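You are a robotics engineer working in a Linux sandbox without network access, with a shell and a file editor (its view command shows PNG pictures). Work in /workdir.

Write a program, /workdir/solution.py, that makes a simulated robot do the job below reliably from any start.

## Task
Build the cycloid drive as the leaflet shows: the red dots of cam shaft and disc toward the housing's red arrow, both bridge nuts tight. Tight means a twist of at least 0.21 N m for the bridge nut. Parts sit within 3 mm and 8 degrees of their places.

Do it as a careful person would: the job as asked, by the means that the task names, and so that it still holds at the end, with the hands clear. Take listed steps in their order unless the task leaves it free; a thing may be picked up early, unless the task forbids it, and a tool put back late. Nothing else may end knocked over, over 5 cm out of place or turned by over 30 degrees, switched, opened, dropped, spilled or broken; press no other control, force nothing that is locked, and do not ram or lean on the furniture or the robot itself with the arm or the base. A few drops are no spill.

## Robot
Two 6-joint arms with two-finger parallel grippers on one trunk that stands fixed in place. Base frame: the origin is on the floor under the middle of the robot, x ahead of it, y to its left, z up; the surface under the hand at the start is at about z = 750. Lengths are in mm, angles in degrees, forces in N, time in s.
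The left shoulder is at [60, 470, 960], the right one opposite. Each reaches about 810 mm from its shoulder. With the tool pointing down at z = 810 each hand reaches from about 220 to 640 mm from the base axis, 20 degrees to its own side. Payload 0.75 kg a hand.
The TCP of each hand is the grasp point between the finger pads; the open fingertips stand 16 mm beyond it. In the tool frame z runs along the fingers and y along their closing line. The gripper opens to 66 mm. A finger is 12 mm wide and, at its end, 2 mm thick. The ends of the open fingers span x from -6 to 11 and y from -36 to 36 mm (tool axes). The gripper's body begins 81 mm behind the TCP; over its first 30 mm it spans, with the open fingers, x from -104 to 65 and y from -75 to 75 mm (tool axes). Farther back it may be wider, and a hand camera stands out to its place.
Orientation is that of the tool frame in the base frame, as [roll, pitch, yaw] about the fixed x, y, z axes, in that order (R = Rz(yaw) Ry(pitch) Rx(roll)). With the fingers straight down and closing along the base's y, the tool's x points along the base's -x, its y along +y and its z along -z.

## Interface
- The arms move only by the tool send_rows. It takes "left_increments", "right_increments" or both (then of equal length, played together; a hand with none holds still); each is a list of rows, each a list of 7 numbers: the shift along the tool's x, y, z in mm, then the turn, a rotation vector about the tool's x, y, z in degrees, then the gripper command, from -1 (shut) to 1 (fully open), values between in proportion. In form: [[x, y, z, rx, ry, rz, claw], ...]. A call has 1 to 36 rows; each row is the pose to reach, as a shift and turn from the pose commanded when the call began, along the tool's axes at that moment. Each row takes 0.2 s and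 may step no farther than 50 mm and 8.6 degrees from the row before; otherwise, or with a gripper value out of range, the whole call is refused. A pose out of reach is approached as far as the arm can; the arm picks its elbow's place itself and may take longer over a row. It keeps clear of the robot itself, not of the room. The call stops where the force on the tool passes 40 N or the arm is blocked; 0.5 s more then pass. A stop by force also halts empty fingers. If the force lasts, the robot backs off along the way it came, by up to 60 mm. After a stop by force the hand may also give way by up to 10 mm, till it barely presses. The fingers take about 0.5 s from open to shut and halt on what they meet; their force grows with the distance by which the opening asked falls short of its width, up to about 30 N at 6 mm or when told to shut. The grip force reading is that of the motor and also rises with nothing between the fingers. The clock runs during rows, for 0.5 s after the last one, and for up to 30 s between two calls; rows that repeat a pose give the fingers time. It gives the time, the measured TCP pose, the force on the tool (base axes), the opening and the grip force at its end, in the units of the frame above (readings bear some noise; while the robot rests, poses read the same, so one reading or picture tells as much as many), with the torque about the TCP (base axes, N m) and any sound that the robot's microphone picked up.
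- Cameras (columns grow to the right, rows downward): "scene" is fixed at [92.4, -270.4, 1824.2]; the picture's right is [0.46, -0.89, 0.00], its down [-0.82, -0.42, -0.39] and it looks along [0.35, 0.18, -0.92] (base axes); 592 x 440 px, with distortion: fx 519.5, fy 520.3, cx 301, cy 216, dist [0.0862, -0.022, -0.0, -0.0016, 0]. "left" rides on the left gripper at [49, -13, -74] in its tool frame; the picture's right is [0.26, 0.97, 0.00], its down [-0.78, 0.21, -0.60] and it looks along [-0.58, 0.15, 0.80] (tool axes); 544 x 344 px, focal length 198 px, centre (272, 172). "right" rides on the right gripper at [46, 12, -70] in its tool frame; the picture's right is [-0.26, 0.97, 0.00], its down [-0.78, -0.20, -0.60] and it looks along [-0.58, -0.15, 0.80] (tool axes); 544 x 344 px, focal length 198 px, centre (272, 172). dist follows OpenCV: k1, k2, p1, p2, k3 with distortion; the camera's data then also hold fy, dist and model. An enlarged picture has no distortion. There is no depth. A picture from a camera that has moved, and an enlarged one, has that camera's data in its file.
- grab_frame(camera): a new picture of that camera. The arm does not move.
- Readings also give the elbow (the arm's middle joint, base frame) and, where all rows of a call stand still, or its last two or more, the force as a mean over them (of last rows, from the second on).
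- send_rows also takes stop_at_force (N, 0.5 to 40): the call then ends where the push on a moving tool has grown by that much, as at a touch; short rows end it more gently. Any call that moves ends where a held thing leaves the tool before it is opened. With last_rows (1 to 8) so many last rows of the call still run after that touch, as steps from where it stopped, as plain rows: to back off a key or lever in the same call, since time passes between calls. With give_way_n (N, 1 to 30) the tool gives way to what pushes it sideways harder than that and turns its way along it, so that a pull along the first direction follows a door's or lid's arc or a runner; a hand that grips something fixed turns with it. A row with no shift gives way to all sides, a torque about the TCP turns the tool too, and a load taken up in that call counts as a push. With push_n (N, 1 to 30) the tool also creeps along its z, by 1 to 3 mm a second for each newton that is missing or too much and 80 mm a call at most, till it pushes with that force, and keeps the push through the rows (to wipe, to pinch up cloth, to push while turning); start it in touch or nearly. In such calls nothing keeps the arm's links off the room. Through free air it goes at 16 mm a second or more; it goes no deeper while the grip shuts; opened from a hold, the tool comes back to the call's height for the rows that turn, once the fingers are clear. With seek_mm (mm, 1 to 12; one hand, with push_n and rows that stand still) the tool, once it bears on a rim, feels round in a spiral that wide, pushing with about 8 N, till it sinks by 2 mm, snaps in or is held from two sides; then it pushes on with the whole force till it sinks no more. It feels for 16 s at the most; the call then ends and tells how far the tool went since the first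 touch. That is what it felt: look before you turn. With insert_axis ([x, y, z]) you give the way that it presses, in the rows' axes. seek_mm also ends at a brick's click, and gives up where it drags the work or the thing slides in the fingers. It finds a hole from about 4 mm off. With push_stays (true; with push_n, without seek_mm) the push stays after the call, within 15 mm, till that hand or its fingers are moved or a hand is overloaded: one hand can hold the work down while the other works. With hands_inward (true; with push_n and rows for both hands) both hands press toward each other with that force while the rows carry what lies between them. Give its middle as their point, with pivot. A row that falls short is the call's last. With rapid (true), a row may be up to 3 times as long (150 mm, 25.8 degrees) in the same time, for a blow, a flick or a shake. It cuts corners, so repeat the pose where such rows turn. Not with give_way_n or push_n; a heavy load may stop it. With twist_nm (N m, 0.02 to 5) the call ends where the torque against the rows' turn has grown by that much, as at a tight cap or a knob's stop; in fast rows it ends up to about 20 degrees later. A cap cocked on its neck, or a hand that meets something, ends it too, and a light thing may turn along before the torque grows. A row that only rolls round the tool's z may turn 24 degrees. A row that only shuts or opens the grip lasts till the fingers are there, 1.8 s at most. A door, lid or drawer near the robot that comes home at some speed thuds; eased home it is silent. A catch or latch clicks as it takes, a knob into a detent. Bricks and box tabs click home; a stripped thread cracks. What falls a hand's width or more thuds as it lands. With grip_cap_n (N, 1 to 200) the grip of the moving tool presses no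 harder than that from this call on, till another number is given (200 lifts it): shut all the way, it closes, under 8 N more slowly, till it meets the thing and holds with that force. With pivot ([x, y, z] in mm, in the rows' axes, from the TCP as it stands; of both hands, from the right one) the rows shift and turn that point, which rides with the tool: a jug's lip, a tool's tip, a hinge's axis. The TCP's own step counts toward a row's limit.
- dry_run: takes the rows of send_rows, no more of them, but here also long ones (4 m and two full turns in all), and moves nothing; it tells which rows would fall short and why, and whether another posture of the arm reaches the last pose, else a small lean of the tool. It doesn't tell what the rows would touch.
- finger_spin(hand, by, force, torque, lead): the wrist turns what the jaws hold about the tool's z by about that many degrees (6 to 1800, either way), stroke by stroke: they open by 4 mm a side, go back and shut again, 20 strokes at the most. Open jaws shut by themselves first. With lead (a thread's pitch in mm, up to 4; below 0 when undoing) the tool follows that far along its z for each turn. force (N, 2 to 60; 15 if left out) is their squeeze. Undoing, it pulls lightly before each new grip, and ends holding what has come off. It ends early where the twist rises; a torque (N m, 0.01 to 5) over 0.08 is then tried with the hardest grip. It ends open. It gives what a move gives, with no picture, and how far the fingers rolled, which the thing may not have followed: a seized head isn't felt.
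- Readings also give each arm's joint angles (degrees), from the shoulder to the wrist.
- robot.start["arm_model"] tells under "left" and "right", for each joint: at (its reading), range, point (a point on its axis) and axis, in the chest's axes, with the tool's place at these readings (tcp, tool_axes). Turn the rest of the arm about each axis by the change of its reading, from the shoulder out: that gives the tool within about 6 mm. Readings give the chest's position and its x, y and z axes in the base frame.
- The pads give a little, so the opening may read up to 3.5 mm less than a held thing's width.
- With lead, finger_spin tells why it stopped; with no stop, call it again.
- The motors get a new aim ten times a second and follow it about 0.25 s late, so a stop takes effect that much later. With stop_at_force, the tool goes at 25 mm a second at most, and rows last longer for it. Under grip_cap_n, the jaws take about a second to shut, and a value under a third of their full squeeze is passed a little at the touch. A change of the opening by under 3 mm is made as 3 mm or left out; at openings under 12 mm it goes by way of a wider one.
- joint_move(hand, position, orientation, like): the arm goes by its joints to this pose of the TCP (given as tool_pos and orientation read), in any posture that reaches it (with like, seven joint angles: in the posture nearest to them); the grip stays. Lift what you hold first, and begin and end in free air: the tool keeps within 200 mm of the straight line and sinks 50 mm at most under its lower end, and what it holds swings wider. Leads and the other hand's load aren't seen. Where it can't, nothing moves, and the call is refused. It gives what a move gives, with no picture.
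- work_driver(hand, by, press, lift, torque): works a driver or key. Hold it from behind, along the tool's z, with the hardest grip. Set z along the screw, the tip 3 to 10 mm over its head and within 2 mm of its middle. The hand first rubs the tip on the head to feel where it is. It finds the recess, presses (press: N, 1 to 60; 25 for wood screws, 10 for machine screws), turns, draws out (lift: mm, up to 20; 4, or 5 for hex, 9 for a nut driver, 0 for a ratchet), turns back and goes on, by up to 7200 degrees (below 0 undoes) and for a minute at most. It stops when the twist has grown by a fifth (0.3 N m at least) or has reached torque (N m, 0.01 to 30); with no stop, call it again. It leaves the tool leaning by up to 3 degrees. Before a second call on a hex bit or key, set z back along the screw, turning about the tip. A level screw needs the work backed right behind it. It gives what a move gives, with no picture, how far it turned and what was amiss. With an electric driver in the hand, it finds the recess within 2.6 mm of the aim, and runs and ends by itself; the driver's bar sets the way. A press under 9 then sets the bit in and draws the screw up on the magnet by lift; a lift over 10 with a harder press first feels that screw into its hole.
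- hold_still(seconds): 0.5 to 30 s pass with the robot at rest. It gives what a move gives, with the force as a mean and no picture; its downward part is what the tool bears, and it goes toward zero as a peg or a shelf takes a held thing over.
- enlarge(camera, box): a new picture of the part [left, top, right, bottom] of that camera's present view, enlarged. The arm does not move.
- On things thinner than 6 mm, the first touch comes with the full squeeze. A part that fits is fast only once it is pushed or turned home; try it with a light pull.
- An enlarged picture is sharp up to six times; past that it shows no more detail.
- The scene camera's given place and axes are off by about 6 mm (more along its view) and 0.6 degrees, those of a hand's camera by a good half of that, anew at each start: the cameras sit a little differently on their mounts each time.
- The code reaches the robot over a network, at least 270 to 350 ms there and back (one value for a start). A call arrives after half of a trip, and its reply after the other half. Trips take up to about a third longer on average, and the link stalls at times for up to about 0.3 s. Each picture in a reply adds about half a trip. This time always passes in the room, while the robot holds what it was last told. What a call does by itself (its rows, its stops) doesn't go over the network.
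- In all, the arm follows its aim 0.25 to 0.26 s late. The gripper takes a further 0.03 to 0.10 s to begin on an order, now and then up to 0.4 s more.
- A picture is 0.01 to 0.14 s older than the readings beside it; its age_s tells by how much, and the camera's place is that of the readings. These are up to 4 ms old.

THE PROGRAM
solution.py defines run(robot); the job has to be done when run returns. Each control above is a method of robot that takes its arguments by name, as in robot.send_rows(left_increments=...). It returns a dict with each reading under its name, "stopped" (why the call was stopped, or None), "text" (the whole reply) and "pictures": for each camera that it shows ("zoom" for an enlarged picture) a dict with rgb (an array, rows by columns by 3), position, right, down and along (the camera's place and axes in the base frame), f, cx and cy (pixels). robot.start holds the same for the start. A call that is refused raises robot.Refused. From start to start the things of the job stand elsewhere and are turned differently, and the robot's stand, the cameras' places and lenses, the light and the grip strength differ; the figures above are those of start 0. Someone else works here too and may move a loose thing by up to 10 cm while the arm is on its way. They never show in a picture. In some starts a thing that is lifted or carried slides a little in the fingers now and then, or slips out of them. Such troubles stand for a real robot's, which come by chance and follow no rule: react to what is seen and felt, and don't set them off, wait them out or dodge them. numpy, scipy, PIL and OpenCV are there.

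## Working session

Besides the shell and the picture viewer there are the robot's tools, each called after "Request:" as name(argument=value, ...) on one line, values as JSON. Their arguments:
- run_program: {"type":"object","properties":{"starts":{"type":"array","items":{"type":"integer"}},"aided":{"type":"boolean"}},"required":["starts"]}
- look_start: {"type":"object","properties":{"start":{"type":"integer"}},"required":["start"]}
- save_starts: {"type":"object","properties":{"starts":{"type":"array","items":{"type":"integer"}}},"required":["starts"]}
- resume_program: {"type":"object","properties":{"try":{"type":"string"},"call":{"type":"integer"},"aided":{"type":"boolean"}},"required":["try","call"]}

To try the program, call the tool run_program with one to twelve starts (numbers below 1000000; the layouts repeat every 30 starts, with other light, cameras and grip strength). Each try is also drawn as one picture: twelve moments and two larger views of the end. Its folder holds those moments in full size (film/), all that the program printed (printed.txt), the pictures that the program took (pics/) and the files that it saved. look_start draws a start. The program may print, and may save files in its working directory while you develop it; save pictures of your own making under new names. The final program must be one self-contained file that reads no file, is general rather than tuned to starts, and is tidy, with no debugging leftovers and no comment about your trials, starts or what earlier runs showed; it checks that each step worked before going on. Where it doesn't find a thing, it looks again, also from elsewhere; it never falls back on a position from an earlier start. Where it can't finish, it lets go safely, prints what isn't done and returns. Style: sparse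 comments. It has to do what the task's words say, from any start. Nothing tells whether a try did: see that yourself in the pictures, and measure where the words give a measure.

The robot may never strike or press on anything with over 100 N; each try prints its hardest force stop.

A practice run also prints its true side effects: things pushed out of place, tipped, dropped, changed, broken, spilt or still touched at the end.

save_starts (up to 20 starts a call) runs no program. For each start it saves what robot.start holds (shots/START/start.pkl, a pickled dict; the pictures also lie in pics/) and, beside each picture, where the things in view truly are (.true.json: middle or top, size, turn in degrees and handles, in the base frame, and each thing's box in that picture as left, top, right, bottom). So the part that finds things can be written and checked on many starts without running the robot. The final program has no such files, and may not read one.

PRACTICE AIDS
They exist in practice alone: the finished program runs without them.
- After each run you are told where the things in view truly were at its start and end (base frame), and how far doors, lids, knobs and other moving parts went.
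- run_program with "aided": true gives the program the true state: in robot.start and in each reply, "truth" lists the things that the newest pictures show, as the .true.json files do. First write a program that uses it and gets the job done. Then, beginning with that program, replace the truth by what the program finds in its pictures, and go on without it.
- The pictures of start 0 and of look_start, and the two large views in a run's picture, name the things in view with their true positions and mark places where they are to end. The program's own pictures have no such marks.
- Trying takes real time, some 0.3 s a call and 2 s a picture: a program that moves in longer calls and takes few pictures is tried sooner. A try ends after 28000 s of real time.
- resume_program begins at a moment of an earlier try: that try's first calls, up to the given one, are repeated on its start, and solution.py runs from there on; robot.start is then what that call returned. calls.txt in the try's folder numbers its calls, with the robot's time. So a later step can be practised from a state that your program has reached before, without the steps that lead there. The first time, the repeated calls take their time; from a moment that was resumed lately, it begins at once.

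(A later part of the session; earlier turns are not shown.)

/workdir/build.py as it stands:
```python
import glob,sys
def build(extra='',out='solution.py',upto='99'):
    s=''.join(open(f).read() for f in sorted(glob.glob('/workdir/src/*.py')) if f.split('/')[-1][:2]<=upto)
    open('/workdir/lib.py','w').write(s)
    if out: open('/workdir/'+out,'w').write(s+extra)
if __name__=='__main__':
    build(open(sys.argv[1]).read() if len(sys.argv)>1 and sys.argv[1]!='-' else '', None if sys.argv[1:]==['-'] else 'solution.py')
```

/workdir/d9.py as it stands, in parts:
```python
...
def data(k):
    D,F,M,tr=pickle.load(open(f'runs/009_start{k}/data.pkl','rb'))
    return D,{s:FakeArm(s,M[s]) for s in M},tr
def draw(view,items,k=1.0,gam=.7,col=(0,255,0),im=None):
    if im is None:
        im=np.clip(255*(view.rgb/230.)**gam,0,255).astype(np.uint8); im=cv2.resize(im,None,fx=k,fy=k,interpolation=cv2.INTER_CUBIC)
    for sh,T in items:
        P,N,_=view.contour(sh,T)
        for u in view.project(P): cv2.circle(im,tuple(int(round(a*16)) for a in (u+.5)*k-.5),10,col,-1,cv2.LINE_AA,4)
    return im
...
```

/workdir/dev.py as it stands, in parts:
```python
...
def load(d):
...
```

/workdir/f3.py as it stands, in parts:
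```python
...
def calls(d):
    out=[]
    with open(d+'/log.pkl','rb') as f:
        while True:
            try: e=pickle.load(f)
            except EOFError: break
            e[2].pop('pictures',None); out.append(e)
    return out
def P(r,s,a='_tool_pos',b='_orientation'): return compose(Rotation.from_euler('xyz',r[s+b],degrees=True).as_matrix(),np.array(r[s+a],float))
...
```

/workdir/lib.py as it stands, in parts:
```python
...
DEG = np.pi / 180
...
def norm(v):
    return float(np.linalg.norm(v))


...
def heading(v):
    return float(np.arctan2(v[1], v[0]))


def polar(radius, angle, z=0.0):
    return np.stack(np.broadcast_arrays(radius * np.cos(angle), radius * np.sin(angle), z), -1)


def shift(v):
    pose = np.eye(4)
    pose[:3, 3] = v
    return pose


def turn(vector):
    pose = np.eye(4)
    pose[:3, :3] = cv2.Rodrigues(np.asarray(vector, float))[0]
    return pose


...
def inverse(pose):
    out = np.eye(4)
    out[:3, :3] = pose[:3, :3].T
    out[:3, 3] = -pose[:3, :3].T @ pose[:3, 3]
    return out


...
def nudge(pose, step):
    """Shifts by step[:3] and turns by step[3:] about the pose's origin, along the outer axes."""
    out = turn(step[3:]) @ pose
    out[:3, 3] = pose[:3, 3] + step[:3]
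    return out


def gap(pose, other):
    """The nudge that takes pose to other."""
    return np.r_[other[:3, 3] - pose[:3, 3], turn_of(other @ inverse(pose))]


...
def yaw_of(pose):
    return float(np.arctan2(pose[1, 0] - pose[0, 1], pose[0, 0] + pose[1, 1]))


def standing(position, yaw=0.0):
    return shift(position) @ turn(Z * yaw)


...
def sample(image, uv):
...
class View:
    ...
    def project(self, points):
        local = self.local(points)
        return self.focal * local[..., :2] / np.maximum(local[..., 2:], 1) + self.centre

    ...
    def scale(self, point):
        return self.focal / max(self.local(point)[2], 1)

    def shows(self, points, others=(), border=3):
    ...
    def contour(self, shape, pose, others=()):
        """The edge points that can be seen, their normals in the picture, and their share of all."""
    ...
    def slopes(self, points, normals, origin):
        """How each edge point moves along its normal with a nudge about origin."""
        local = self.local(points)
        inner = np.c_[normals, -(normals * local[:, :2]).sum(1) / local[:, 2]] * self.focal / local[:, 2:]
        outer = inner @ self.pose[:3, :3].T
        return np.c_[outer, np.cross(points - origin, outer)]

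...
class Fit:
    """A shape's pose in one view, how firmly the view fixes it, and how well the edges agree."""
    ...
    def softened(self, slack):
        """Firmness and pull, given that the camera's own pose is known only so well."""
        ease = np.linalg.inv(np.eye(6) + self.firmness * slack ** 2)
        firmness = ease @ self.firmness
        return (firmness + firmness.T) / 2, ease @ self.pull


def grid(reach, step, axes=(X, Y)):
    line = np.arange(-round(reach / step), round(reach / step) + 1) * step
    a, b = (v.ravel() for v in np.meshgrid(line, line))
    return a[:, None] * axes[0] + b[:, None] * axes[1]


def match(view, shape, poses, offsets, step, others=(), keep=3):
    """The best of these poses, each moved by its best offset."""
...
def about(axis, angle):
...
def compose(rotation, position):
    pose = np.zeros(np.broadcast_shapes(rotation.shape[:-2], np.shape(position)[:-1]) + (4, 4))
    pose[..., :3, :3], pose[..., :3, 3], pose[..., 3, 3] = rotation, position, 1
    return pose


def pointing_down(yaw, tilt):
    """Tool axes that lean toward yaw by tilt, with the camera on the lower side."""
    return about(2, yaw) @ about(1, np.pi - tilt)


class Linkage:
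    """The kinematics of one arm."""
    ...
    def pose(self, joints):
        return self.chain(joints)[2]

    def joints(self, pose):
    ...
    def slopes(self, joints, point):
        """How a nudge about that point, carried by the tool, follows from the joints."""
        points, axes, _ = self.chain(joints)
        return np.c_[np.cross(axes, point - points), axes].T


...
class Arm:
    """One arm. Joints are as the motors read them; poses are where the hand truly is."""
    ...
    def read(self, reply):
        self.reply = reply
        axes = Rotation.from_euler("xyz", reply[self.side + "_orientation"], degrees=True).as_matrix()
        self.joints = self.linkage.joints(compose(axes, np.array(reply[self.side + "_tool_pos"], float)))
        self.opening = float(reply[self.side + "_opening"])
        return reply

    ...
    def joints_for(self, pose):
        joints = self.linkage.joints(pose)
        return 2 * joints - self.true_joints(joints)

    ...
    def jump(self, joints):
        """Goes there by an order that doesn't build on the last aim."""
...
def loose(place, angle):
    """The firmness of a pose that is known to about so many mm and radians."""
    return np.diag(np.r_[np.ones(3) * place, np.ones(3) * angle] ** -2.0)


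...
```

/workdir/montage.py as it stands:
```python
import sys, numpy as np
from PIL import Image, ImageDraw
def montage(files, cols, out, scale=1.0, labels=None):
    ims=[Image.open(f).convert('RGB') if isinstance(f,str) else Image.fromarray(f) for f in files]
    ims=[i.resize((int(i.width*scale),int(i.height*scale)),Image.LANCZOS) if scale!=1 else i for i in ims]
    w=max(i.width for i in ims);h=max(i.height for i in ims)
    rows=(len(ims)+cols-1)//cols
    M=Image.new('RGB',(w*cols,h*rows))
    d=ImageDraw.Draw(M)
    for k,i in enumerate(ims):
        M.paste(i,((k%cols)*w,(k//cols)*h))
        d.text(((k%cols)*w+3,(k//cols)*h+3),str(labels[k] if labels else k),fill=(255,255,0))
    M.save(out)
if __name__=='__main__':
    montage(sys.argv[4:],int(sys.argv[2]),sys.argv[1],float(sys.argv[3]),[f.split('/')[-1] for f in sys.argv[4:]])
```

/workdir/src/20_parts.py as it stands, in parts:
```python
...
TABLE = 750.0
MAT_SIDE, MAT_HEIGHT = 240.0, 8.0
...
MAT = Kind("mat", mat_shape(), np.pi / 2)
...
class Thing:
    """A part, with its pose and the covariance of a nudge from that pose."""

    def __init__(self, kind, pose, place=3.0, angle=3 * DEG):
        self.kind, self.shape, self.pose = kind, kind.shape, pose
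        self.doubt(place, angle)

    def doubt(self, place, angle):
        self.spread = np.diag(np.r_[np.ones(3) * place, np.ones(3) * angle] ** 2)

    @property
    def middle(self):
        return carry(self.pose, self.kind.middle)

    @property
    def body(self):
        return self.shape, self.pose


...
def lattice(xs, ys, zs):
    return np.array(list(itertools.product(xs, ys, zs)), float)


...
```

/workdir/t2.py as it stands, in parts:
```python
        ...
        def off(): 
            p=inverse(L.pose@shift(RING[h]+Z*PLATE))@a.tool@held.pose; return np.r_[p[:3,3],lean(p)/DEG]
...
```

View /workdir/v/a.png

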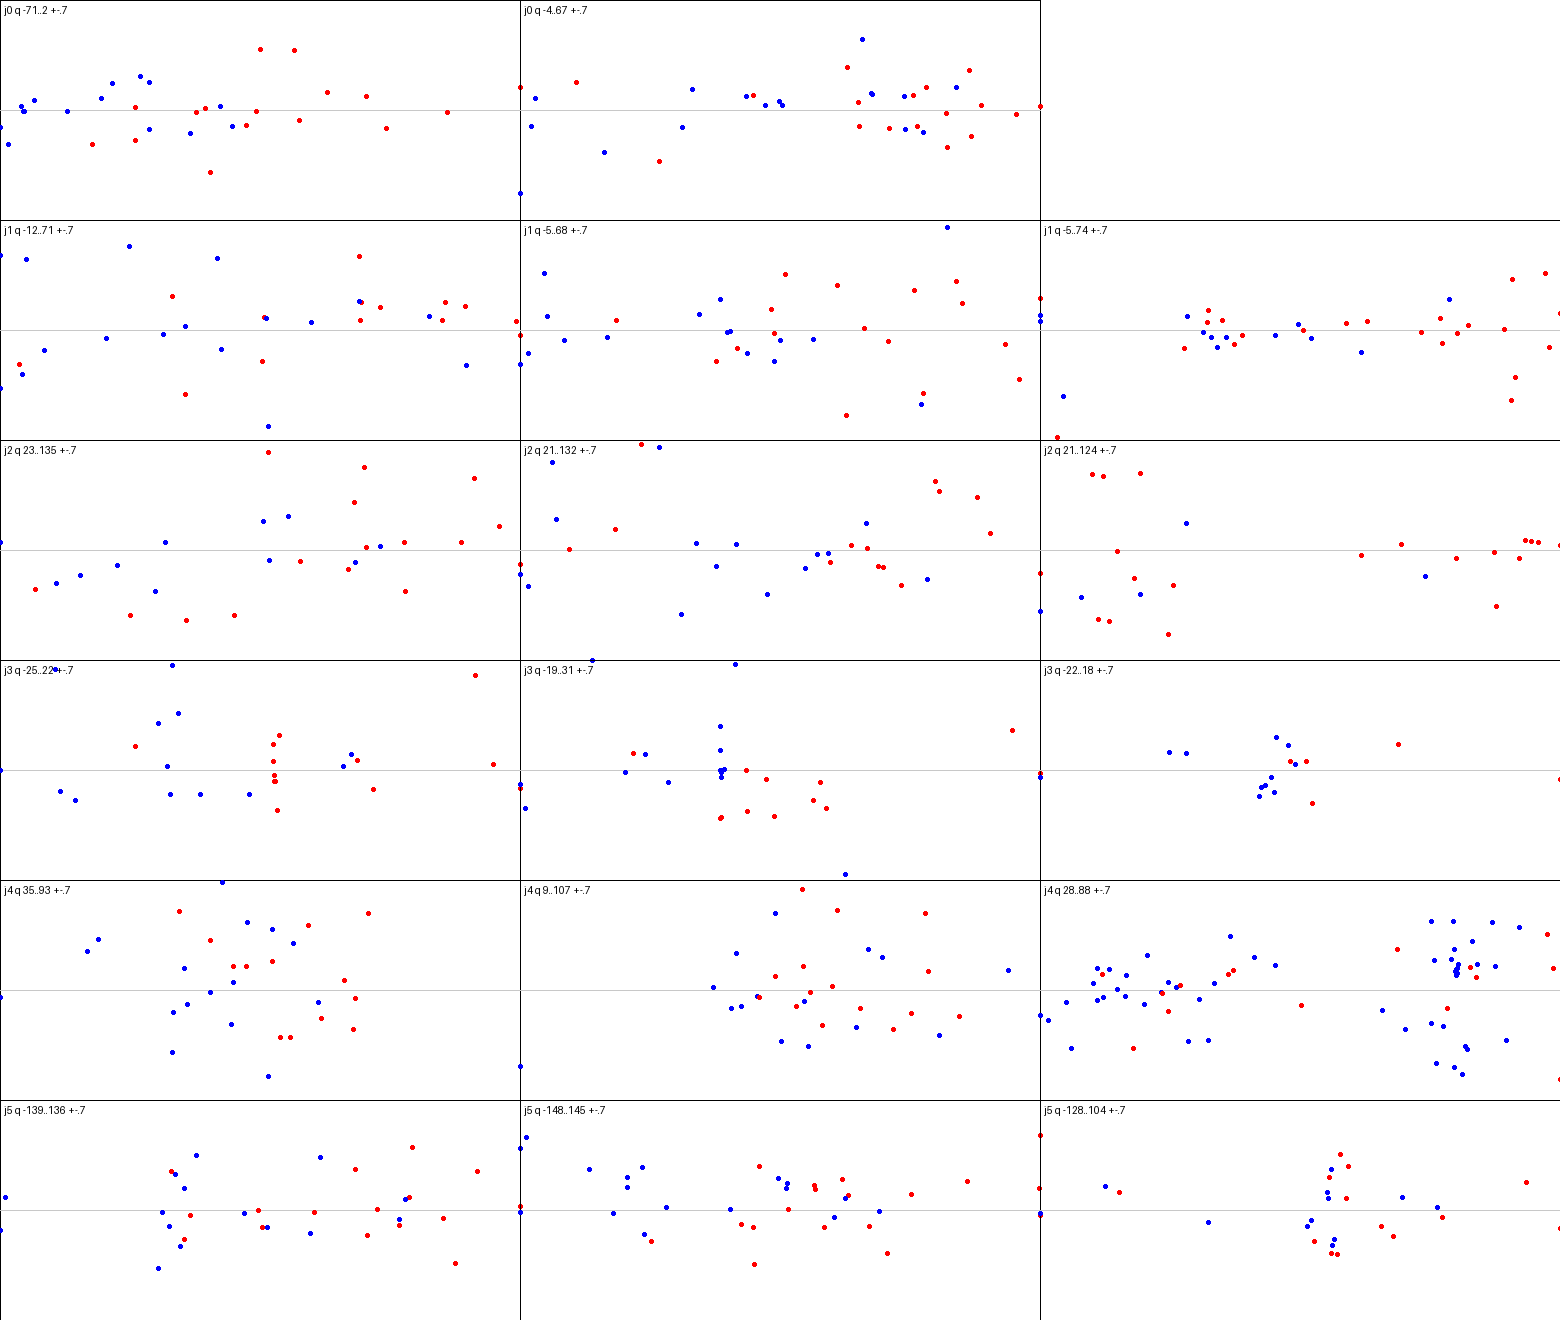

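```bash
cd /workdir && cat > t3.py <<'EOF'

import pickle
def run(robot):
    arms=[Arm(robot,s) for s in ('left','right')]; Q=[]; out=[]
    for a,p in zip(arms,([400,60,900.],[330,-250,900.])):
        Q.append(a.joints_for(compose(pointing_down(np.array(heading(np.array(p)-a.linkage.shoulder)+.3),np.array(0.)),np.array(p))))
        if a.side=='right': a.jump(Q[-1])
    arms[0].jump(Q[0])
    def play(tag,off):
        kw={}
        for a,q in zip(arms,Q):
            part=q+np.array(off)*DEG; steps=inverse(a.linkage.pose(a.aim))@a.linkage.pose(part)
            kw[a.side+'_increments']=np.c_[steps[:,:3,3],Rotation.from_matrix(steps[:,:3,:3]).as_rotvec(degrees=True),np.ones(len(part))].tolist(); a.aim=part[-1]
        r=robot.send_rows(**kw)
        for a in arms: a.read(r)
        out.append((tag,off[-1],[(a.aim-a.joints)/DEG for a in arms],r['time_s']))
    d=np.array([1,-3.5,-2,1.5,1.5,1.5])
    def stroke(t,n): return [t+d/2,t+d,t+d]+[t+d*(1-(k+1)/n) for k in range(n)]+[t]
    for i in range(6): play('same',stroke(np.zeros(6),8))
    for i in range(16): play('shift',stroke(np.ones(6)*.12*i,8))
    for n in (3,16,30):
        for i in range(5): play(f'n{n}',stroke(np.ones(6)*.24*i,n))
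    amp=np.array([.6,1.8,1.3,.8,.9,.8])
    for i in range(10):
        t=np.ones(6)*.24*i; play('dither',[t+amp*(1-k/24)*np.sin(k*np.pi/2) for k in range(25)])
    for i in range(8):
        t=np.ones(6)*.24*i; play('fastd',[t+1.3*amp*(1-k/20)*(-1)**k for k in range(21)])
    play('pre',stroke(np.zeros(6),8))
    for i in range(1,25): play('stair',[-np.sign(d)*.1*i]*2)
    pickle.dump(out,open('out.pkl','wb'))
EOF
python3 build.py t3.py
```

```text
(no output)
```

Request:
run_program(starts=[4])

```text
start 4: the program crashed; ended at 77 s after 25 calls; force stops 0; side effects: none; picture: runs/011_start4/film.png
truly, at the start (base frame, mm): drive housing middle [380.0, -1.0, 786.0], turned -7.0 degrees; ring pin middle [462.0, 283.0, 771.0], turned -141.0 degrees; ring pin middle [425.0, 185.0, 771.0], turned -103.0 degrees; ring pin middle [494.0, 251.0, 771.0], turned 171.0 degrees; ring pin middle [335.0, 212.0, 771.0], turned 171.0 degrees; ring pin middle [425.0, 239.0, 771.0], turned -81.0 degrees; ring pin middle [423.0, 368.0, 763.0], turned 114.0 degrees; ring pin middle [342.0, 304.0, 771.0], turned -105.0 degrees; ring pin middle [551.0, 354.0, 771.0], turned -37.0 degrees; ring pin middle [501.0, 219.0, 771.0], turned -144.0 degrees; cam shaft middle [426.0, 124.0, 786.0], turned 25.0 degrees; bronze bush middle [571.0, 108.0, 764.0], turned -8.0 degrees; lobed disc middle [319.0, -276.0, 766.0], turned -178.0 degrees; output flange middle [406.0, -425.0, 779.0], turned -136.0 degrees; bridge plate middle [517.0, -351.0, 770.0], turned -94.0 degrees; bridge nut middle [394.0, 293.0, 765.0], turned -167.0 degrees
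truly, at the end (base frame, mm): drive housing middle [380.0, -1.0, 786.0], turned -7.0 degrees; ring pin middle [462.0, 283.0, 771.0], turned -141.0 degrees; ring pin middle [425.0, 185.0, 771.0], turned -103.0 degrees; ring pin middle [494.0, 251.0, 771.0], turned 171.0 degrees; ring pin middle [335.0, 212.0, 771.0], turned 171.0 degrees; ring pin middle [425.0, 239.0, 771.0], turned -81.0 degrees; ring pin middle [423.0, 368.0, 763.0], turned 114.0 degrees; ring pin middle [342.0, 304.0, 771.0], turned -105.0 degrees; ring pin middle [551.0, 354.0, 771.0], turned -37.0 degrees; ring pin middle [501.0, 219.0, 771.0], turned -144.0 degrees; cam shaft middle [426.0, 124.0, 786.0], turned 25.0 degrees; bronze bush middle [571.0, 108.0, 764.0], turned -8.0 degrees; lobed disc middle [319.0, -276.0, 766.0], turned -178.0 degrees; output flange middle [406.0, -425.0, 779.0], turned -136.0 degrees; bridge plate middle [517.0, -351.0, 770.0], turned -94.0 degrees; bridge nut middle [394.0, 293.0, 765.0], turned -167.0 degrees
Traceback (most recent call last):
  File "solution.py", line 974, in run
    for i in range(5): play(f'n{n}',stroke(np.ones(6)*.24*i,n))
                       ~~~~^^^^^^^^^^^^^^^^^^^^^^^^^^^^^^^^^^^^
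  File "solution.py", line 966, in play
    r=robot.send_rows(**kw)
Refused: row 1 steps farther than a row can; nothing moved
```

```bash
cd /workdir; python3 - <<'EOF'
import pickle,numpy as np
np.set_printoptions(precision=2,suppress=True,linewidth=170,floatmode='fixed',sign=' ')
for tag,off,l,t in pickle.load(open('runs/011_start4/out.pkl','rb')):
    print(f'{tag:6s} {abs(off[0]):.2f}',l[0],l[1])
EOF
```

```text
Traceback (most recent call last):
  File "<stdin>", line 3, in <module>
FileNotFoundError: [Errno 2] No such file or directory: 'runs/011_start4/out.pkl'
```

```bash
cd /workdir && python3 - <<'EOF'
s=open('t3.py').read()
s=s.replace("        kw={}\n","        kw={}; off=[(last[0]+off[0])/2]+off; last[0]=off[-1]\n").replace("out=[]\n","out=[]; last=[np.zeros(6)]\n",1)
s=s.replace("r['time_s']))\n","r['time_s'])); pickle.dump(out,open('out.pkl','wb'))\n").replace("1.3*amp*(1-k/20)*(-1)**k for k in range(21)","amp*.8*(1-k/20)*(-1)**k for k in range(21)").replace("(3,16,30)","(3,16,28)")
open('t3.py','w').write(s)
EOF
python3 build.py t3.py
```

```text
(no output)
```

Request:
run_program(starts=[4], aided=true)

```text
start 4: the program ran to its end; ended at 299 s after 82 calls; force stops 0; side effects: none; picture: runs/012_start4/film.png
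truly, at the start (base frame, mm): drive housing middle [380.0, -1.0, 786.0], turned -7.0 degrees; ring pin middle [462.0, 283.0, 771.0], turned -141.0 degrees; ring pin middle [425.0, 185.0, 771.0], turned -103.0 degrees; ring pin middle [494.0, 251.0, 771.0], turned 171.0 degrees; ring pin middle [335.0, 212.0, 771.0], turned 171.0 degrees; ring pin middle [425.0, 239.0, 771.0], turned -81.0 degrees; ring pin middle [423.0, 368.0, 763.0], turned 114.0 degrees; ring pin middle [342.0, 304.0, 771.0], turned -105.0 degrees; ring pin middle [551.0, 354.0, 771.0], turned -37.0 degrees; ring pin middle [501.0, 219.0, 771.0], turned -144.0 degrees; cam shaft middle [426.0, 124.0, 786.0], turned 25.0 degrees; bronze bush middle [571.0, 108.0, 764.0], turned -8.0 degrees; lobed disc middle [319.0, -276.0, 766.0], turned -178.0 degrees; output flange middle [406.0, -425.0, 779.0], turned -136.0 degrees; bridge plate middle [517.0, -351.0, 770.0], turned -94.0 degrees; bridge nut middle [394.0, 293.0, 765.0], turned -167.0 degrees
truly, at the end (base frame, mm): drive housing middle [380.0, -1.0, 786.0], turned -7.0 degrees; ring pin middle [462.0, 283.0, 771.0], turned -141.0 degrees; ring pin middle [425.0, 185.0, 771.0], turned -103.0 degrees; ring pin middle [494.0, 251.0, 771.0], turned 171.0 degrees; ring pin middle [335.0, 212.0, 771.0], turned 171.0 degrees; ring pin middle [425.0, 239.0, 771.0], turned -81.0 degrees; ring pin middle [423.0, 368.0, 763.0], turned 114.0 degrees; ring pin middle [342.0, 304.0, 771.0], turned -105.0 degrees; ring pin middle [551.0, 354.0, 771.0], turned -37.0 degrees; ring pin middle [501.0, 219.0, 771.0], turned -144.0 degrees; cam shaft middle [426.0, 124.0, 786.0], turned 25.0 degrees; bronze bush middle [571.0, 108.0, 764.0], turned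 -8.0 degrees; lobed disc middle [319.0, -276.0, 766.0], turned -178.0 degrees; output flange middle [406.0, -425.0, 779.0], turned -136.0 degrees; bridge plate middle [517.0, -351.0, 770.0], turned -94.0 degrees; bridge nut middle [394.0, 293.0, 765.0], turned -167.0 degrees
```

```bash
cd /workdir; python3 - <<'EOF'
import pickle,numpy as np
np.set_printoptions(precision=2,suppress=True,linewidth=170,floatmode='fixed',sign=' ')
for tag,off,l,t in pickle.load(open('runs/012_start4/out.pkl','rb')):
    print(f'{tag:6s} {abs(off[0]):.2f}',*[' '.join(f'{v*100:4.0f}' for v in x)+' |' for x in l])
EOF
```

```text
same   0.00   -8  -19  -28   -6   22  -22 |  -17   -9   -7  -15  -15  -35 |
same   0.00  -19  -19  -32  -13   14  -32 |  -17  -22   11  -15  -20    5 |
same   0.00  -19  -33  -18  -10    4  -23 |    2   -0  -29  -33   15   -7 |
same   0.00  -19  -38  -16  -17   -6  -32 |  -15  -19  -10  -18    9  -21 |
same   0.00   -3  -31  -20  -29   -2  -23 |  -23  -20   -5   11   -9  -24 |
same   0.00  -15  -15  -28  -23    4  -37 |  -11  -15   -3    7   -7  -21 |
shift  0.00  -18  -16  -19  -13   -2  -32 |  -13  -24   -4  -11  -12    7 |
shift  0.12  -14  -39    6   -9  -13  -36 |   -4  -21   13  -12  -31    2 |
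shift  0.24  -21  -10  -36  -13   21  -10 |   -7  -18  -14    2  -11  -12 |
shift  0.36  -14  -41  -29  -10    6   -2 |  -14  -19   -3  -14  -13  -36 |
shift  0.48  -12  -14  -49  -29   27  -35 |  -18   -6  -11  -13  -17   -4 |
shift  0.60  -16  -32  -28  -21    6    1 |  -21  -23  -12  -27    1  -24 |
shift  0.72  -16  -23  -20   -8   16  -29 |   -8   -4  -17  -35    8  -21 |
shift  0.84  -18  -18  -14   -7    7   -9 |  -14  -32   13  -11  -28  -15 |
shift  0.96   -5  -49   16  -29  -18    8 |  -17  -22   -6  -17   -7  -19 |
shift  1.08   -8  -38  -19  -20   10   -5 |  -20  -22   -9   16    5  -13 |
shift  1.20  -19  -25  -21   -2    7  -28 |  -13  -20  -10    9   16  -27 |
shift  1.32   -6  -41    0  -17  -21  -33 |  -13  -14   -7   -5    7  -24 |
shift  1.44  -17  -43   23   -9  -27  -23 |  -20  -39   26  -21  -25    1 |
shift  1.56  -11  -41   -9  -27  -10  -24 |    3  -33   -4  -13    4    5 |
shift  1.68  -14  -18   -4  -11  -20  -28 |  -25  -22    1   -6   -6  -12 |
shift  1.80  -24    2  -48   -6   18  -36 |  -12  -10  -12  -14   16    2 |
n3     0.00  -10    4  -64   -3   27   -5 |  -13  -12  -22  -11   26  -23 |
n3     0.24  -16  -56   39   -5  -35  -37 |  -17  -24  -15  -19   21  -11 |
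n3     0.48  -16    4  -57  -31   26   -8 |  -19  -20  -11   -9   20  -16 |
n3     0.72   -7  -32  -23  -18   -7   -9 |  -26  -19  -13   -8   14  -13 |
n3     0.96  -12  -31   -8  -15  -29  -12 |  -16  -18   -9  -23   11  -14 |
n16    0.00   -2  -29  -23  -29   -0  -22 |  -16  -50   16    3  -12   -3 |
n16    0.24  -17   -9  -54  -20   26   15 |  -17  -35   -5    2   -4  -13 |
n16    0.48  -15   -8  -63  -15   28   -0 |  -20  -30  -14   12    7  -18 |
n16    0.72  -24   -6  -48   -7   26   -7 |  -12  -38   -0  -13   -1  -16 |
n16    0.96   -1  -45  -29  -22   -6  -19 |  -12  -25  -18    4   22    7 |
n28    0.00  -17  -26  -44  -17   11    0 |   -9  -39    5   11   -0  -10 |
n28    0.24  -14  -19  -42  -11   -4   16 |   -3  -12   -2  -29   -7   37 |
n28    0.48  -16  -24  -19   -5    3    7 |   -9  -28    1  -24   -9   20 |
n28    0.72  -21   -3  -55  -14   18  -13 |   -7  -35   -3  -25    4   35 |
n28    0.96  -15  -19  -26    0    1    3 |   -5  -24   -2  -30   -3    0 |
dither 0.00    3 -113  -43   -9  -26   18 |   -1  -82  -26   10   11   18 |
dither 0.24  -11 -121  -54   -4  -15   17 |   -2  -71  -48    1   13   13 |
dither 0.48   -3 -107  -60  -18   -3   11 |    2  -79  -32    3   -2   27 |
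dither 0.72    3 -110  -59  -17    2   19 |   -6  -81  -38    3   -1   10 |
dither 0.96    1 -113  -60  -22  -12    0 |   -5  -86  -21   12   -7   17 |
dither 1.20   -4 -112  -38  -14  -28  -15 |   -0  -91  -25  -14    1   36 |
dither 1.44   -6 -112  -74  -14   12   -3 |    8  -88  -17   -7   -3   40 |
dither 1.68  -10 -118  -62  -13    1    4 |    8  -82  -28   -3    8   29 |
dither 1.92   -4 -109  -66  -12   22   -8 |   12  -86  -28    5    1    8 |
dither 2.16   -3 -111  -64  -20   15    5 |   -0  -97  -23   12    4   11 |
fastd  0.00   -4 -148  -46   12  -24    8 |    8  -99  -33  -10  -13   27 |
fastd  0.24  -11 -133  -71   -7   24    8 |    6  -91  -20   -3  -18   33 |
fastd  0.48   -8 -118  -77  -23   35  -13 |   -0  -91  -42   -6    7    9 |
fastd  0.72    3 -109  -76  -18   19   -0 |    4  -84  -26    1    0   21 |
fastd  0.96   -1 -117  -66  -15   11   -2 |   -6  -72  -35    6    3  -10 |
fastd  1.20   -9 -105  -71  -13   29  -17 |    8  -93  -18   -0  -11   27 |
fastd  1.44   -6 -116  -70    4   18  -16 |   14 -101  -10   -5   -7   26 |
fastd  1.68   -5 -101  -64  -10    8  -11 |    1  -82  -24   10   -3   15 |
pre    0.00  -17  -34   -9  -39  -13    4 |  -11  -32   29  -15  -28  -10 |
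stair  0.10  -15  -28  -15  -46  -12    6 |   -3  -34   26  -29  -35    1 |
stair  0.20  -20  -40  -14   -8   -8    2 |    1  -31   24  -35  -35    2 |
stair  0.30  -13  -23  -31  -18    3  -11 |  -13  -21    5   14  -10  -21 |
stair  0.40  -17  -19  -51  -25   19  -16 |  -20  -17   -6    4    7   -9 |
stair  0.50  -15  -21  -42  -35   21  -14 |  -16  -32    4  -10   -0   -3 |
stair  0.60  -23  -22  -51    4   25  -21 |   -7  -32   17  -23  -25    8 |
stair  0.70  -24  -17  -51  -13   18  -31 |  -16  -19   14  -33  -25   -1 |
stair  0.80  -24  -23  -26  -23    9  -31 |    5  -32    2  -39   -0   17 |
stair  0.90  -18  -20  -75  -33   34  -25 |   -9  -32    3    6   -7  -36 |
stair  1.00   -7  -22  -57  -39   19  -25 |  -15  -27   -8   -3    8  -42 |
stair  1.10  -15  -32  -68   -6   20  -12 |  -28  -48   -3   -8   -5    2 |
stair  1.20  -26  -29  -71  -13   21  -24 |  -13  -39    4  -17  -11   16 |
stair  1.30  -15  -21  -58  -26   20  -22 |   -6  -39   14  -26  -11   22 |
stair  1.40  -18  -26  -51  -32   18  -27 |    0  -29    1  -36    2   28 |
stair  1.50  -11  -16  -54  -42   22  -19 |   -5  -23   -6    3   18  -14 |
stair  1.60  -20  -30  -42   -9    7   -8 |  -14  -44    3   -6    8  -23 |
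stair  1.70  -30  -28  -33  -18    5   -8 |  -10  -36    3  -15    9  -20 |
stair  1.80  -25  -19  -51  -27   25   -4 |   -2  -26   10  -21   -7  -14 |
stair  1.90  -18  -12  -52  -37   29    2 |  -15  -50   12  -28   -5   20 |
stair  2.00  -30  -29  -36    6   15  -11 |    6  -38   18  -47  -17   46 |
stair  2.10  -23  -23  -73  -10   43  -25 |   -3  -32    7    7   -4    2 |
stair  2.20  -23   -8  -73  -20   39  -25 |  -14  -36    5   -2   13  -10 |
stair  2.30  -18   -3  -66  -32   47  -19 |   -9  -56    3  -10   14   -7 |
stair  2.40  -18  -52  -51   -7   -3  -27 |  -17  -45    7  -20    9  -15 |
```

```bash
cd /workdir && python3 - <<'EOF'
from lib import *
import pickle,collections
np.set_printoptions(precision=2,suppress=True,linewidth=170,floatmode='fixed',sign=' ')
out=pickle.load(open('runs/012_start4/out.pkl','rb'))
for k,(g,p) in enumerate(((1,[400,60,900.]),(-1,[330,-250,900.]))):
    L=Linkage((60,470*g,960)); sw=heading(np.array(p)-L.shoulder); q=L.joints(compose(pointing_down(np.array(sw+.3),np.array(0.)),np.array(p))); J=L.slopes(q,np.array(p)-Z*28); R=about(2,np.array(sw))
    G=collections.defaultdict(list)
    for tag,off,l,t in out: e=J@(-l[k]*DEG); G[tag].append(np.r_[e[:3]@R,e[3:]@R/DEG])
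    print(q/DEG)
    for tag in G: print(f'{tag:7s}',np.mean(G[tag],0),np.std(G[tag],0))
    print(np.array(G['stair'])[:,:3].T)
from f3 import *
for s,g in(('left',1),):
  L=Linkage((60,470*g,960)); D=[]
  for n,kw,r,t in calls('runs/010_start4'):
    if s+'_tool_pos' in r:
        q=L.joints(P(r,s))/DEG; a=np.array(r[s+'_joint angles']); D.append(np.r_[q,a])
  D=np.array(D); print(D[10:16])
  A=np.c_[D[:,6:],np.ones(len(D))]; c=np.linalg.lstsq(A,D[:,:6],rcond=None)[0]; print(c.T); print((D[:,:6]-A@c).std(0))
EOF
tail -30 runs/012_start4/calls.txt | head -3 | cut -c1-300; cat runs/010_start4/pics/0*zoom.json | head -c 700
```

```text
[-50.33  50.89  49.32   0.00  79.79 -17.19]
same    [-1.31  1.92 -3.61  0.16  0.43 -0.17] [ 0.27  0.55  0.49  0.08  0.11  0.07]
shift   [-1.18  1.92 -3.39  0.14  0.43 -0.08] [ 0.38  0.34  0.91  0.08  0.13  0.14]
n3      [-1.60  1.70 -3.25  0.14  0.49 -0.05] [ 0.62  0.55  0.51  0.10  0.16  0.09]
n16     [-1.84  1.84 -4.03  0.18  0.48  0.02] [ 0.35  0.61  0.88  0.07  0.18  0.22]
n28     [-1.87  1.91 -3.62  0.09  0.50  0.18] [ 0.48  0.40  0.63  0.06  0.11  0.08]
dither  [ -4.70   0.88 -13.45   0.14   1.74   0.06] [ 0.33  0.37  0.59  0.05  0.11  0.11]
fastd   [ -4.53   0.80 -14.47   0.09   1.71  -0.02] [ 0.43  0.55  1.10  0.11  0.20  0.10]
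pre     [-1.47  3.11 -3.59  0.38  0.56  0.14] [ 0.00  0.00  0.00  0.00  0.00  0.00]
stair   [-2.08  2.64 -4.75  0.21  0.55 -0.01] [ 0.53  0.50  0.99  0.14  0.16  0.12]
[[-1.65 -1.63 -1.78 -2.05 -1.53 -1.83 -2.06 -1.28 -2.65 -2.42 -3.01 -3.11 -2.37 -2.16 -2.02 -2.28 -1.85 -1.81 -1.58 -1.59 -2.20 -2.16 -1.42 -3.41]
 [ 3.17  2.19  1.90  2.59  2.79  1.97  2.78  3.15  2.94  2.17  1.62  2.95  2.39  2.97  2.61  2.17  3.50  3.41  3.12  2.59  2.56  2.91  2.92  1.92]
 [-3.35 -4.41 -3.77 -4.43 -4.09 -4.67 -4.23 -3.48 -5.78 -5.04 -6.45 -6.33 -4.97 -5.04 -4.30 -5.01 -4.27 -4.44 -3.81 -4.54 -5.85 -4.51 -3.65 -7.49]]
[ 39.17  17.11 103.47   0.00  59.42 -17.19]
same    [-0.86  1.18 -1.17  0.09  0.26 -0.09] [ 0.33  0.41  0.30  0.13  0.07  0.15]
shift   [-0.78  1.19 -1.41  0.09  0.30 -0.04] [ 0.44  0.56  0.39  0.10  0.12  0.14]
n3      [-0.48  1.58 -1.76  0.12  0.14 -0.05] [ 0.12  0.26  0.19  0.05  0.04  0.08]
n16     [-0.73  0.87 -2.35 -0.01  0.37  0.07] [ 0.32  0.20  0.05  0.07  0.09  0.11]
n28     [-0.55  1.08 -1.67  0.17  0.31  0.13] [ 0.15  0.46  0.50  0.13  0.06  0.15]
dither  [-3.09 -0.17 -6.41 -0.02  1.10  0.20] [ 0.42  0.38  0.26  0.07  0.07  0.09]
fastd   [-3.29 -0.25 -6.57  0.01  1.20  0.13] [ 0.51  0.28  0.54  0.05  0.12  0.08]
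pre     [ 0.36  1.19 -0.62  0.13  0.30 -0.06] [ 0.00  0.00  0.00  0.00  0.00  0.00]
stair   [-0.25  1.10 -1.77  0.13  0.32 -0.01] [ 0.30  0.52  0.67  0.14  0.10  0.15]
[[-0.15 -0.25 -0.41 -0.38 -0.24 -0.37 -0.36 -0.34 -0.59 -0.59 -1.15 -0.74 -0.09 -0.26 -0.07 -0.19  0.02  0.01 -0.16 -0.01 -0.14  0.30 -0.10  0.14]
 [ 1.15  1.18  0.32  1.08  1.30  1.22  2.12  1.06  0.34  1.01  1.98  1.40  1.28  1.19  0.22  1.04  1.14  0.86  1.85  1.27 -0.05  0.94  0.87  1.71]
 [-0.86 -0.81 -1.06 -1.31 -1.76 -1.21 -0.56 -1.82 -1.80 -1.97 -3.05 -2.20 -1.74 -1.71 -1.71 -2.59 -2.04 -1.10 -2.51 -1.45 -1.59 -1.96 -3.29 -2.44]]
[[-60.15  68.53  23.20   7.41  92.84  55.76  60.20  57.40   0.00  34.10  -7.50  93.00 -55.80]
 [  2.02  -4.71 110.68  -0.56  73.25   2.48  -2.00 -15.90   0.00 121.80   0.60  73.30  -2.60]
 [-24.95  39.55  86.97  -0.68  52.73  -4.54  25.00  28.40   0.00  98.10   0.60  52.80   4.50]
 [-24.94  42.17  86.48  -0.69  50.50  -4.50  25.00  30.90   0.00  97.70   0.60  50.50   4.50]
 [-24.93  44.03  86.55  -0.65  48.08  -4.49  25.00  32.80   0.00  97.70   0.60  48.20   4.50]
 [-24.93  44.07  86.55  -0.65  48.04  -4.49  24.90  32.90   0.00  97.70   0.60  48.20   4.50]]
[[ -1.00  -0.00   0.00  -0.00  -0.00  -0.00  -0.00   0.16]
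 [ -0.00   1.00   0.00   0.00   0.00   0.00   0.00  10.96]
 [  0.00  -0.00  -0.00   1.00  -0.00   0.00  -0.00 -11.13]
 [  0.00   0.00  -0.00   0.00  -1.00   0.00   0.00  -0.20]
 [ -0.00  -0.00  -0.00  -0.00   0.00   1.00   0.00   0.21]
 [  0.00  -0.00   0.00  -0.00  -0.00  -0.00  -1.00   0.15]]
[ 0.03  0.05  0.09  0.04  0.08  0.06]
53 238.0 s send_rows
54 243.2 s send_rows
55 248.5 s send_rows
{"position": [341.5, 68.0, 999.3], "right": [0.9454, 0.326, -0.0022], "down": [0.2646, -0.7635, 0.589], "along": [0.1904, -0.5574, -0.8081], "f": 361.2, "cx": 239.1, "cy": 223.1, "age_s": 0.031}{"position": [341.5, 68.0, 999.3], "right": [0.9453, 0.3261, -0.0022], "down": [0.2646, -0.7634, 0.5892], "along": [0.1905, -0.5575, -0.808], "f": 310.8, "cx": 230.4, "cy": 270.2, "age_s": 0.039}{"position": [291.9, -10.9, 943.6], "right": [-0.0682, 0.9952, -0.0705], "down": [0.6861, 0.098, 0.7209], "along": [0.7243, 0.0008, -0.6894], "f": 433.5, "cx": 234.8, "cy": 363.7, "age_s": 0.022}{"position": [362.6, -62.0, 952.2], "right": [-0.9028, 0.4301, -0.0073], "down": [0.3429, 0.7297, 0.5916], "along": 
```

```bash
cd /workdir && cat > src/48_find.py <<'EOF'


# ---------------------------------------------------------------- finding things

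WORKSPACE = np.array([(190.0, -620.0), (650.0, 520.0)])


def ground_points(low, high, step):
    return lattice(np.arange(low[0], high[0], step), np.arange(low[1], high[1], step), (TABLE,))


def search_mats(views):
    """The two dark squares on the light table, from all views laid together."""
    step, low = 3.0, WORKSPACE[0] - 60
    points = ground_points(low, WORKSPACE[1] + 60, step) + Z * MAT_HEIGHT
    total, count = np.zeros(len(points)), np.zeros(len(points))
    for view in views:
        seen = view.shows(points)
        total[seen] += np.log(sample(view.rgb, view.project(points[seen])).mean(1) + 10)
        count[seen] += 1
    size = (len(np.unique(points[:, 0])), -1)
    light = np.where(count > 0, total / np.maximum(count, 1), np.nan).reshape(size).astype(np.float32)
    along = np.linspace(-0.45, 0.45, 16) * MAT_SIDE
    best, yaws = np.zeros(light.shape), np.zeros(light.shape)
    margin = int(MAT_SIDE / step)
    padded = np.pad(light, margin, constant_values=np.nan)

    def moved(offset):
        i, j = np.rint(offset[:2] / step).astype(int) + margin
        return padded[i:i + light.shape[0], j:j + light.shape[1]]

    for yaw in np.arange(0, 90, 3) * DEG:
        score = 0
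        for out, across in (polar(1, yaw + np.array([k, k + 1]) * np.pi / 2) for k in range(4)):
            for place in out * MAT_SIDE / 2 + along[:, None] * across:
                score += np.nan_to_num(np.clip(moved(place + 7 * out) - moved(place - 7 * out), -0.3, 0.3))
        yaws[score > best] = yaw
        best = np.maximum(best, score)
    mats, best = [], best.ravel() / (0.3 * 4 * len(along))
    while len(mats) < 2 and best.max() > 0.4:
        at = points[best.argmax()] * [1, 1, 0] + Z * TABLE
        mats.append(Thing(MAT, standing(at, yaws.ravel()[best.argmax()])))
        best[np.linalg.norm(points - at, axis=1) < MAT_SIDE] = 0
    return mats


def sharpen(thing, view, others=(), reach=5.0, slack=(0.2, 0.1 * DEG), turns=((0, 0, 0),), least=0.4):
    """Corrects the thing's pose by one more view, and gives the fit."""
    slack, middle = np.repeat(slack, 3), thing.middle
    step = max(0.8, reach / 12, 1.0 / view.scale(middle))
    starts = [shift(middle) @ turn(vector) @ shift(-middle) @ thing.pose for vector in turns]
    found = match(view, thing.shape, starts, grid(reach, step, view.pose[:3, :2].T), step, others, keep=2)
    room = np.linalg.inv(thing.spread + np.diag(slack ** 2))
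    spans = np.array([1.6, 0.9, 0.5, 0.3]) * max(1.0, step / 1.2) ** np.array([1, 1, 0.5, 0])
    fits = [Fit(view, thing.shape, pose, thing.pose, room, others, spans) for _, pose in found or [(0, thing.pose)]]
    fit = max(fits, key=lambda item: item.score)
    if fit.score > least:
        firmness, pull = fit.softened(slack)
        thing.learn(firmness, firmness @ gap(thing.pose, fit.pose) + pull)
    return fit
EOF
python3 - <<'EOF'
s=open('/workdir/src/20_parts.py').read()
s=s.replace('''    @property
    def middle(self):
        return carry''','''    def learn(self, firmness, pull):
        self.spread = np.linalg.inv(np.linalg.inv(self.spread) + firmness)
        self.pose = nudge(self.pose, self.spread @ pull)

    @property
    def middle(self):
        return carry''')
open('/workdir/src/20_parts.py','w').write(s)
EOF
python3 build.py - && python3 c2.py > /dev/null && cat > c3.py <<'EOF'
from d9 import *
import time,sys,lib
CAL=pickle.load(open('cal9.pkl','rb')); ims=[]
for k in range(12):
    D,A,tr=data(k)
    for s in A: A[s].errors=CAL[k][0][s]
    V=[(A[e[0]],A[e[0]].view(e)) for e in D if e[1] in('survey','find')]
    t0=time.time(); mats=search_mats([v for a,v in V]); t1=time.time()-t0; out=[]
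    for m in mats:
        sc=[]
        for a,v in V:
            f=Fit(v,m.shape,m.pose,m.pose,loose(4,.7*DEG),spans=(9,5,2.5,1.2,.6))
            if f.share>.1:
                # side offset
                P,N,_=v.contour(m.shape,f.pose); sc.append((round(f.score,2),round(f.share,2)))
                if k in(0,5) and len(ims)<16: ims.append(draw(v,[(m.shape,f.pose)],.75))
        out.append((m.pose[:2,3],round(yaw_of(m.pose)/DEG),len(sc),np.round(np.sort([x for x,_ in sc]),1)))
    print(k,round(t1,1),*out,sep='\n   ')
montage(ims,4,'v/a.png')
EOF
python3 c3.py
```

```text
0
   1.0
   (array([448., 139.]), 0, 18, array([0.8, 0.8, 0.9, 0.9, 0.9, 0.9, 0.9, 0.9, 0.9, 0.9, 0.9, 0.9, 0.9, 0.9, 0.9, 1. , 1. , 1. ]))
   (array([ 451., -437.]), 84, 10, array([0.6, 0.7, 0.7, 0.8, 0.8, 0.8, 0.8, 0.8, 0.9, 0.9]))
1
   0.9
   (array([403., 235.]), 0, 15, array([0.9, 0.9, 0.9, 0.9, 0.9, 1. , 1. , 1. , 1. , 1. , 1. , 1. , 1. , 1. , 1. ]))
   (array([ 406., -377.]), 84, 10, array([0.8, 0.8, 0.9, 0.9, 0.9, 0.9, 1. , 1. , 1. , 1. ]))
2
   0.8
   (array([400., 142.]), 0, 14, array([0.9, 0.9, 0.9, 0.9, 0.9, 0.9, 0.9, 0.9, 0.9, 1. , 1. , 1. , 1. , 1. ]))
   (array([ 406., -422.]), 3, 10, array([0.8, 0.9, 0.9, 0.9, 0.9, 0.9, 1. , 1. , 1. , 1. ]))
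3
   0.9
   (array([442., 247.]), 0, 15, array([0.8, 0.8, 0.8, 0.8, 0.8, 0.9, 0.9, 0.9, 0.9, 0.9, 0.9, 0.9, 1. , 1. , 1. ]))
   (array([ 466., -332.]), 0, 11, array([0.7, 0.7, 0.7, 0.8, 0.8, 0.8, 0.8, 0.8, 0.8, 0.8, 0.8]))
4
   0.8
   (array([ 439., -341.]), 87, 12, array([0.8, 0.8, 0.8, 0.9, 0.9, 0.9, 0.9, 0.9, 0.9, 1. , 1. , 1. ]))
   (array([439., 241.]), 0, 16, array([0.8, 0.8, 0.8, 0.8, 0.9, 0.9, 0.9, 0.9, 0.9, 0.9, 0.9, 0.9, 1. , 1. , 1. , 1. ]))
5
   0.9
   (array([ 451., -263.]), 9, 12, array([0.7, 0.8, 0.8, 0.8, 0.8, 0.9, 0.9, 0.9, 1. , 1. , 1. , 1. ]))
   (array([448., 289.]), 0, 14, array([0.8, 0.9, 0.9, 0.9, 0.9, 0.9, 0.9, 1. , 1. , 1. , 1. , 1. , 1. , 1. ]))
6
   0.8
   (array([ 502., -401.]), 0, 10, array([0.6, 0.7, 0.8, 0.8, 0.8, 0.9, 0.9, 0.9, 1. , 1. ]))
   (array([493., 190.]), 0, 15, array([0.6, 0.8, 0.9, 0.9, 0.9, 0.9, 0.9, 0.9, 0.9, 0.9, 0.9, 1. , 1. , 1. , 1. ]))
7
   0.8
   (array([ 391., -455.]), 9, 10, array([0.8, 0.8, 0.8, 0.9, 0.9, 1. , 1. , 1. , 1. , 1. ]))
   (array([388., 115.]), 78, 12, array([0.8, 0.9, 0.9, 0.9, 0.9, 0.9, 0.9, 0.9, 0.9, 1. , 1. , 1. ]))
8
   0.8
   (array([ 487., -422.]), 6, 10, array([0.9, 0.9, 0.9, 0.9, 0.9, 0.9, 0.9, 1. , 1. , 1. ]))
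   (array([499., 142.]), 0, 14, array([0.8, 0.8, 0.8, 0.8, 0.8, 0.9, 0.9, 0.9, 0.9, 0.9, 0.9, 0.9, 1. , 1. ]))
9
   0.8
   (array([ 487., -428.]), 84, 10, array([0.6, 0.7, 0.7, 0.8, 0.8, 0.8, 0.8, 0.9, 1. , 1. ]))
   (array([499., 190.]), 0, 13, array([0.7, 0.8, 0.8, 0.9, 0.9, 0.9, 0.9, 0.9, 0.9, 1. , 1. , 1. , 1. ]))
10
   0.8
   (array([ 355., -350.]), 0, 11, array([0.8, 0.8, 0.9, 0.9, 1. , 1. , 1. , 1. , 1. , 1. , 1. ]))
   (array([340., 196.]), 3, 15, array([0.9, 0.9, 0.9, 0.9, 1. , 1. , 1. , 1. , 1. , 1. , 1. , 1. , 1. , 1. , 1. ]))
11
   0.8
   (array([ 358., -416.]), 87, 10, array([0.7, 0.8, 0.8, 0.8, 0.9, 1. , 1. , 1. , 1. , 1. ]))
   (array([346., 193.]), 0, 15, array([0.8, 0.8, 0.8, 0.8, 0.8, 0.9, 0.9, 0.9, 0.9, 0.9, 0.9, 0.9, 1. , 1. , 1. ]))
```

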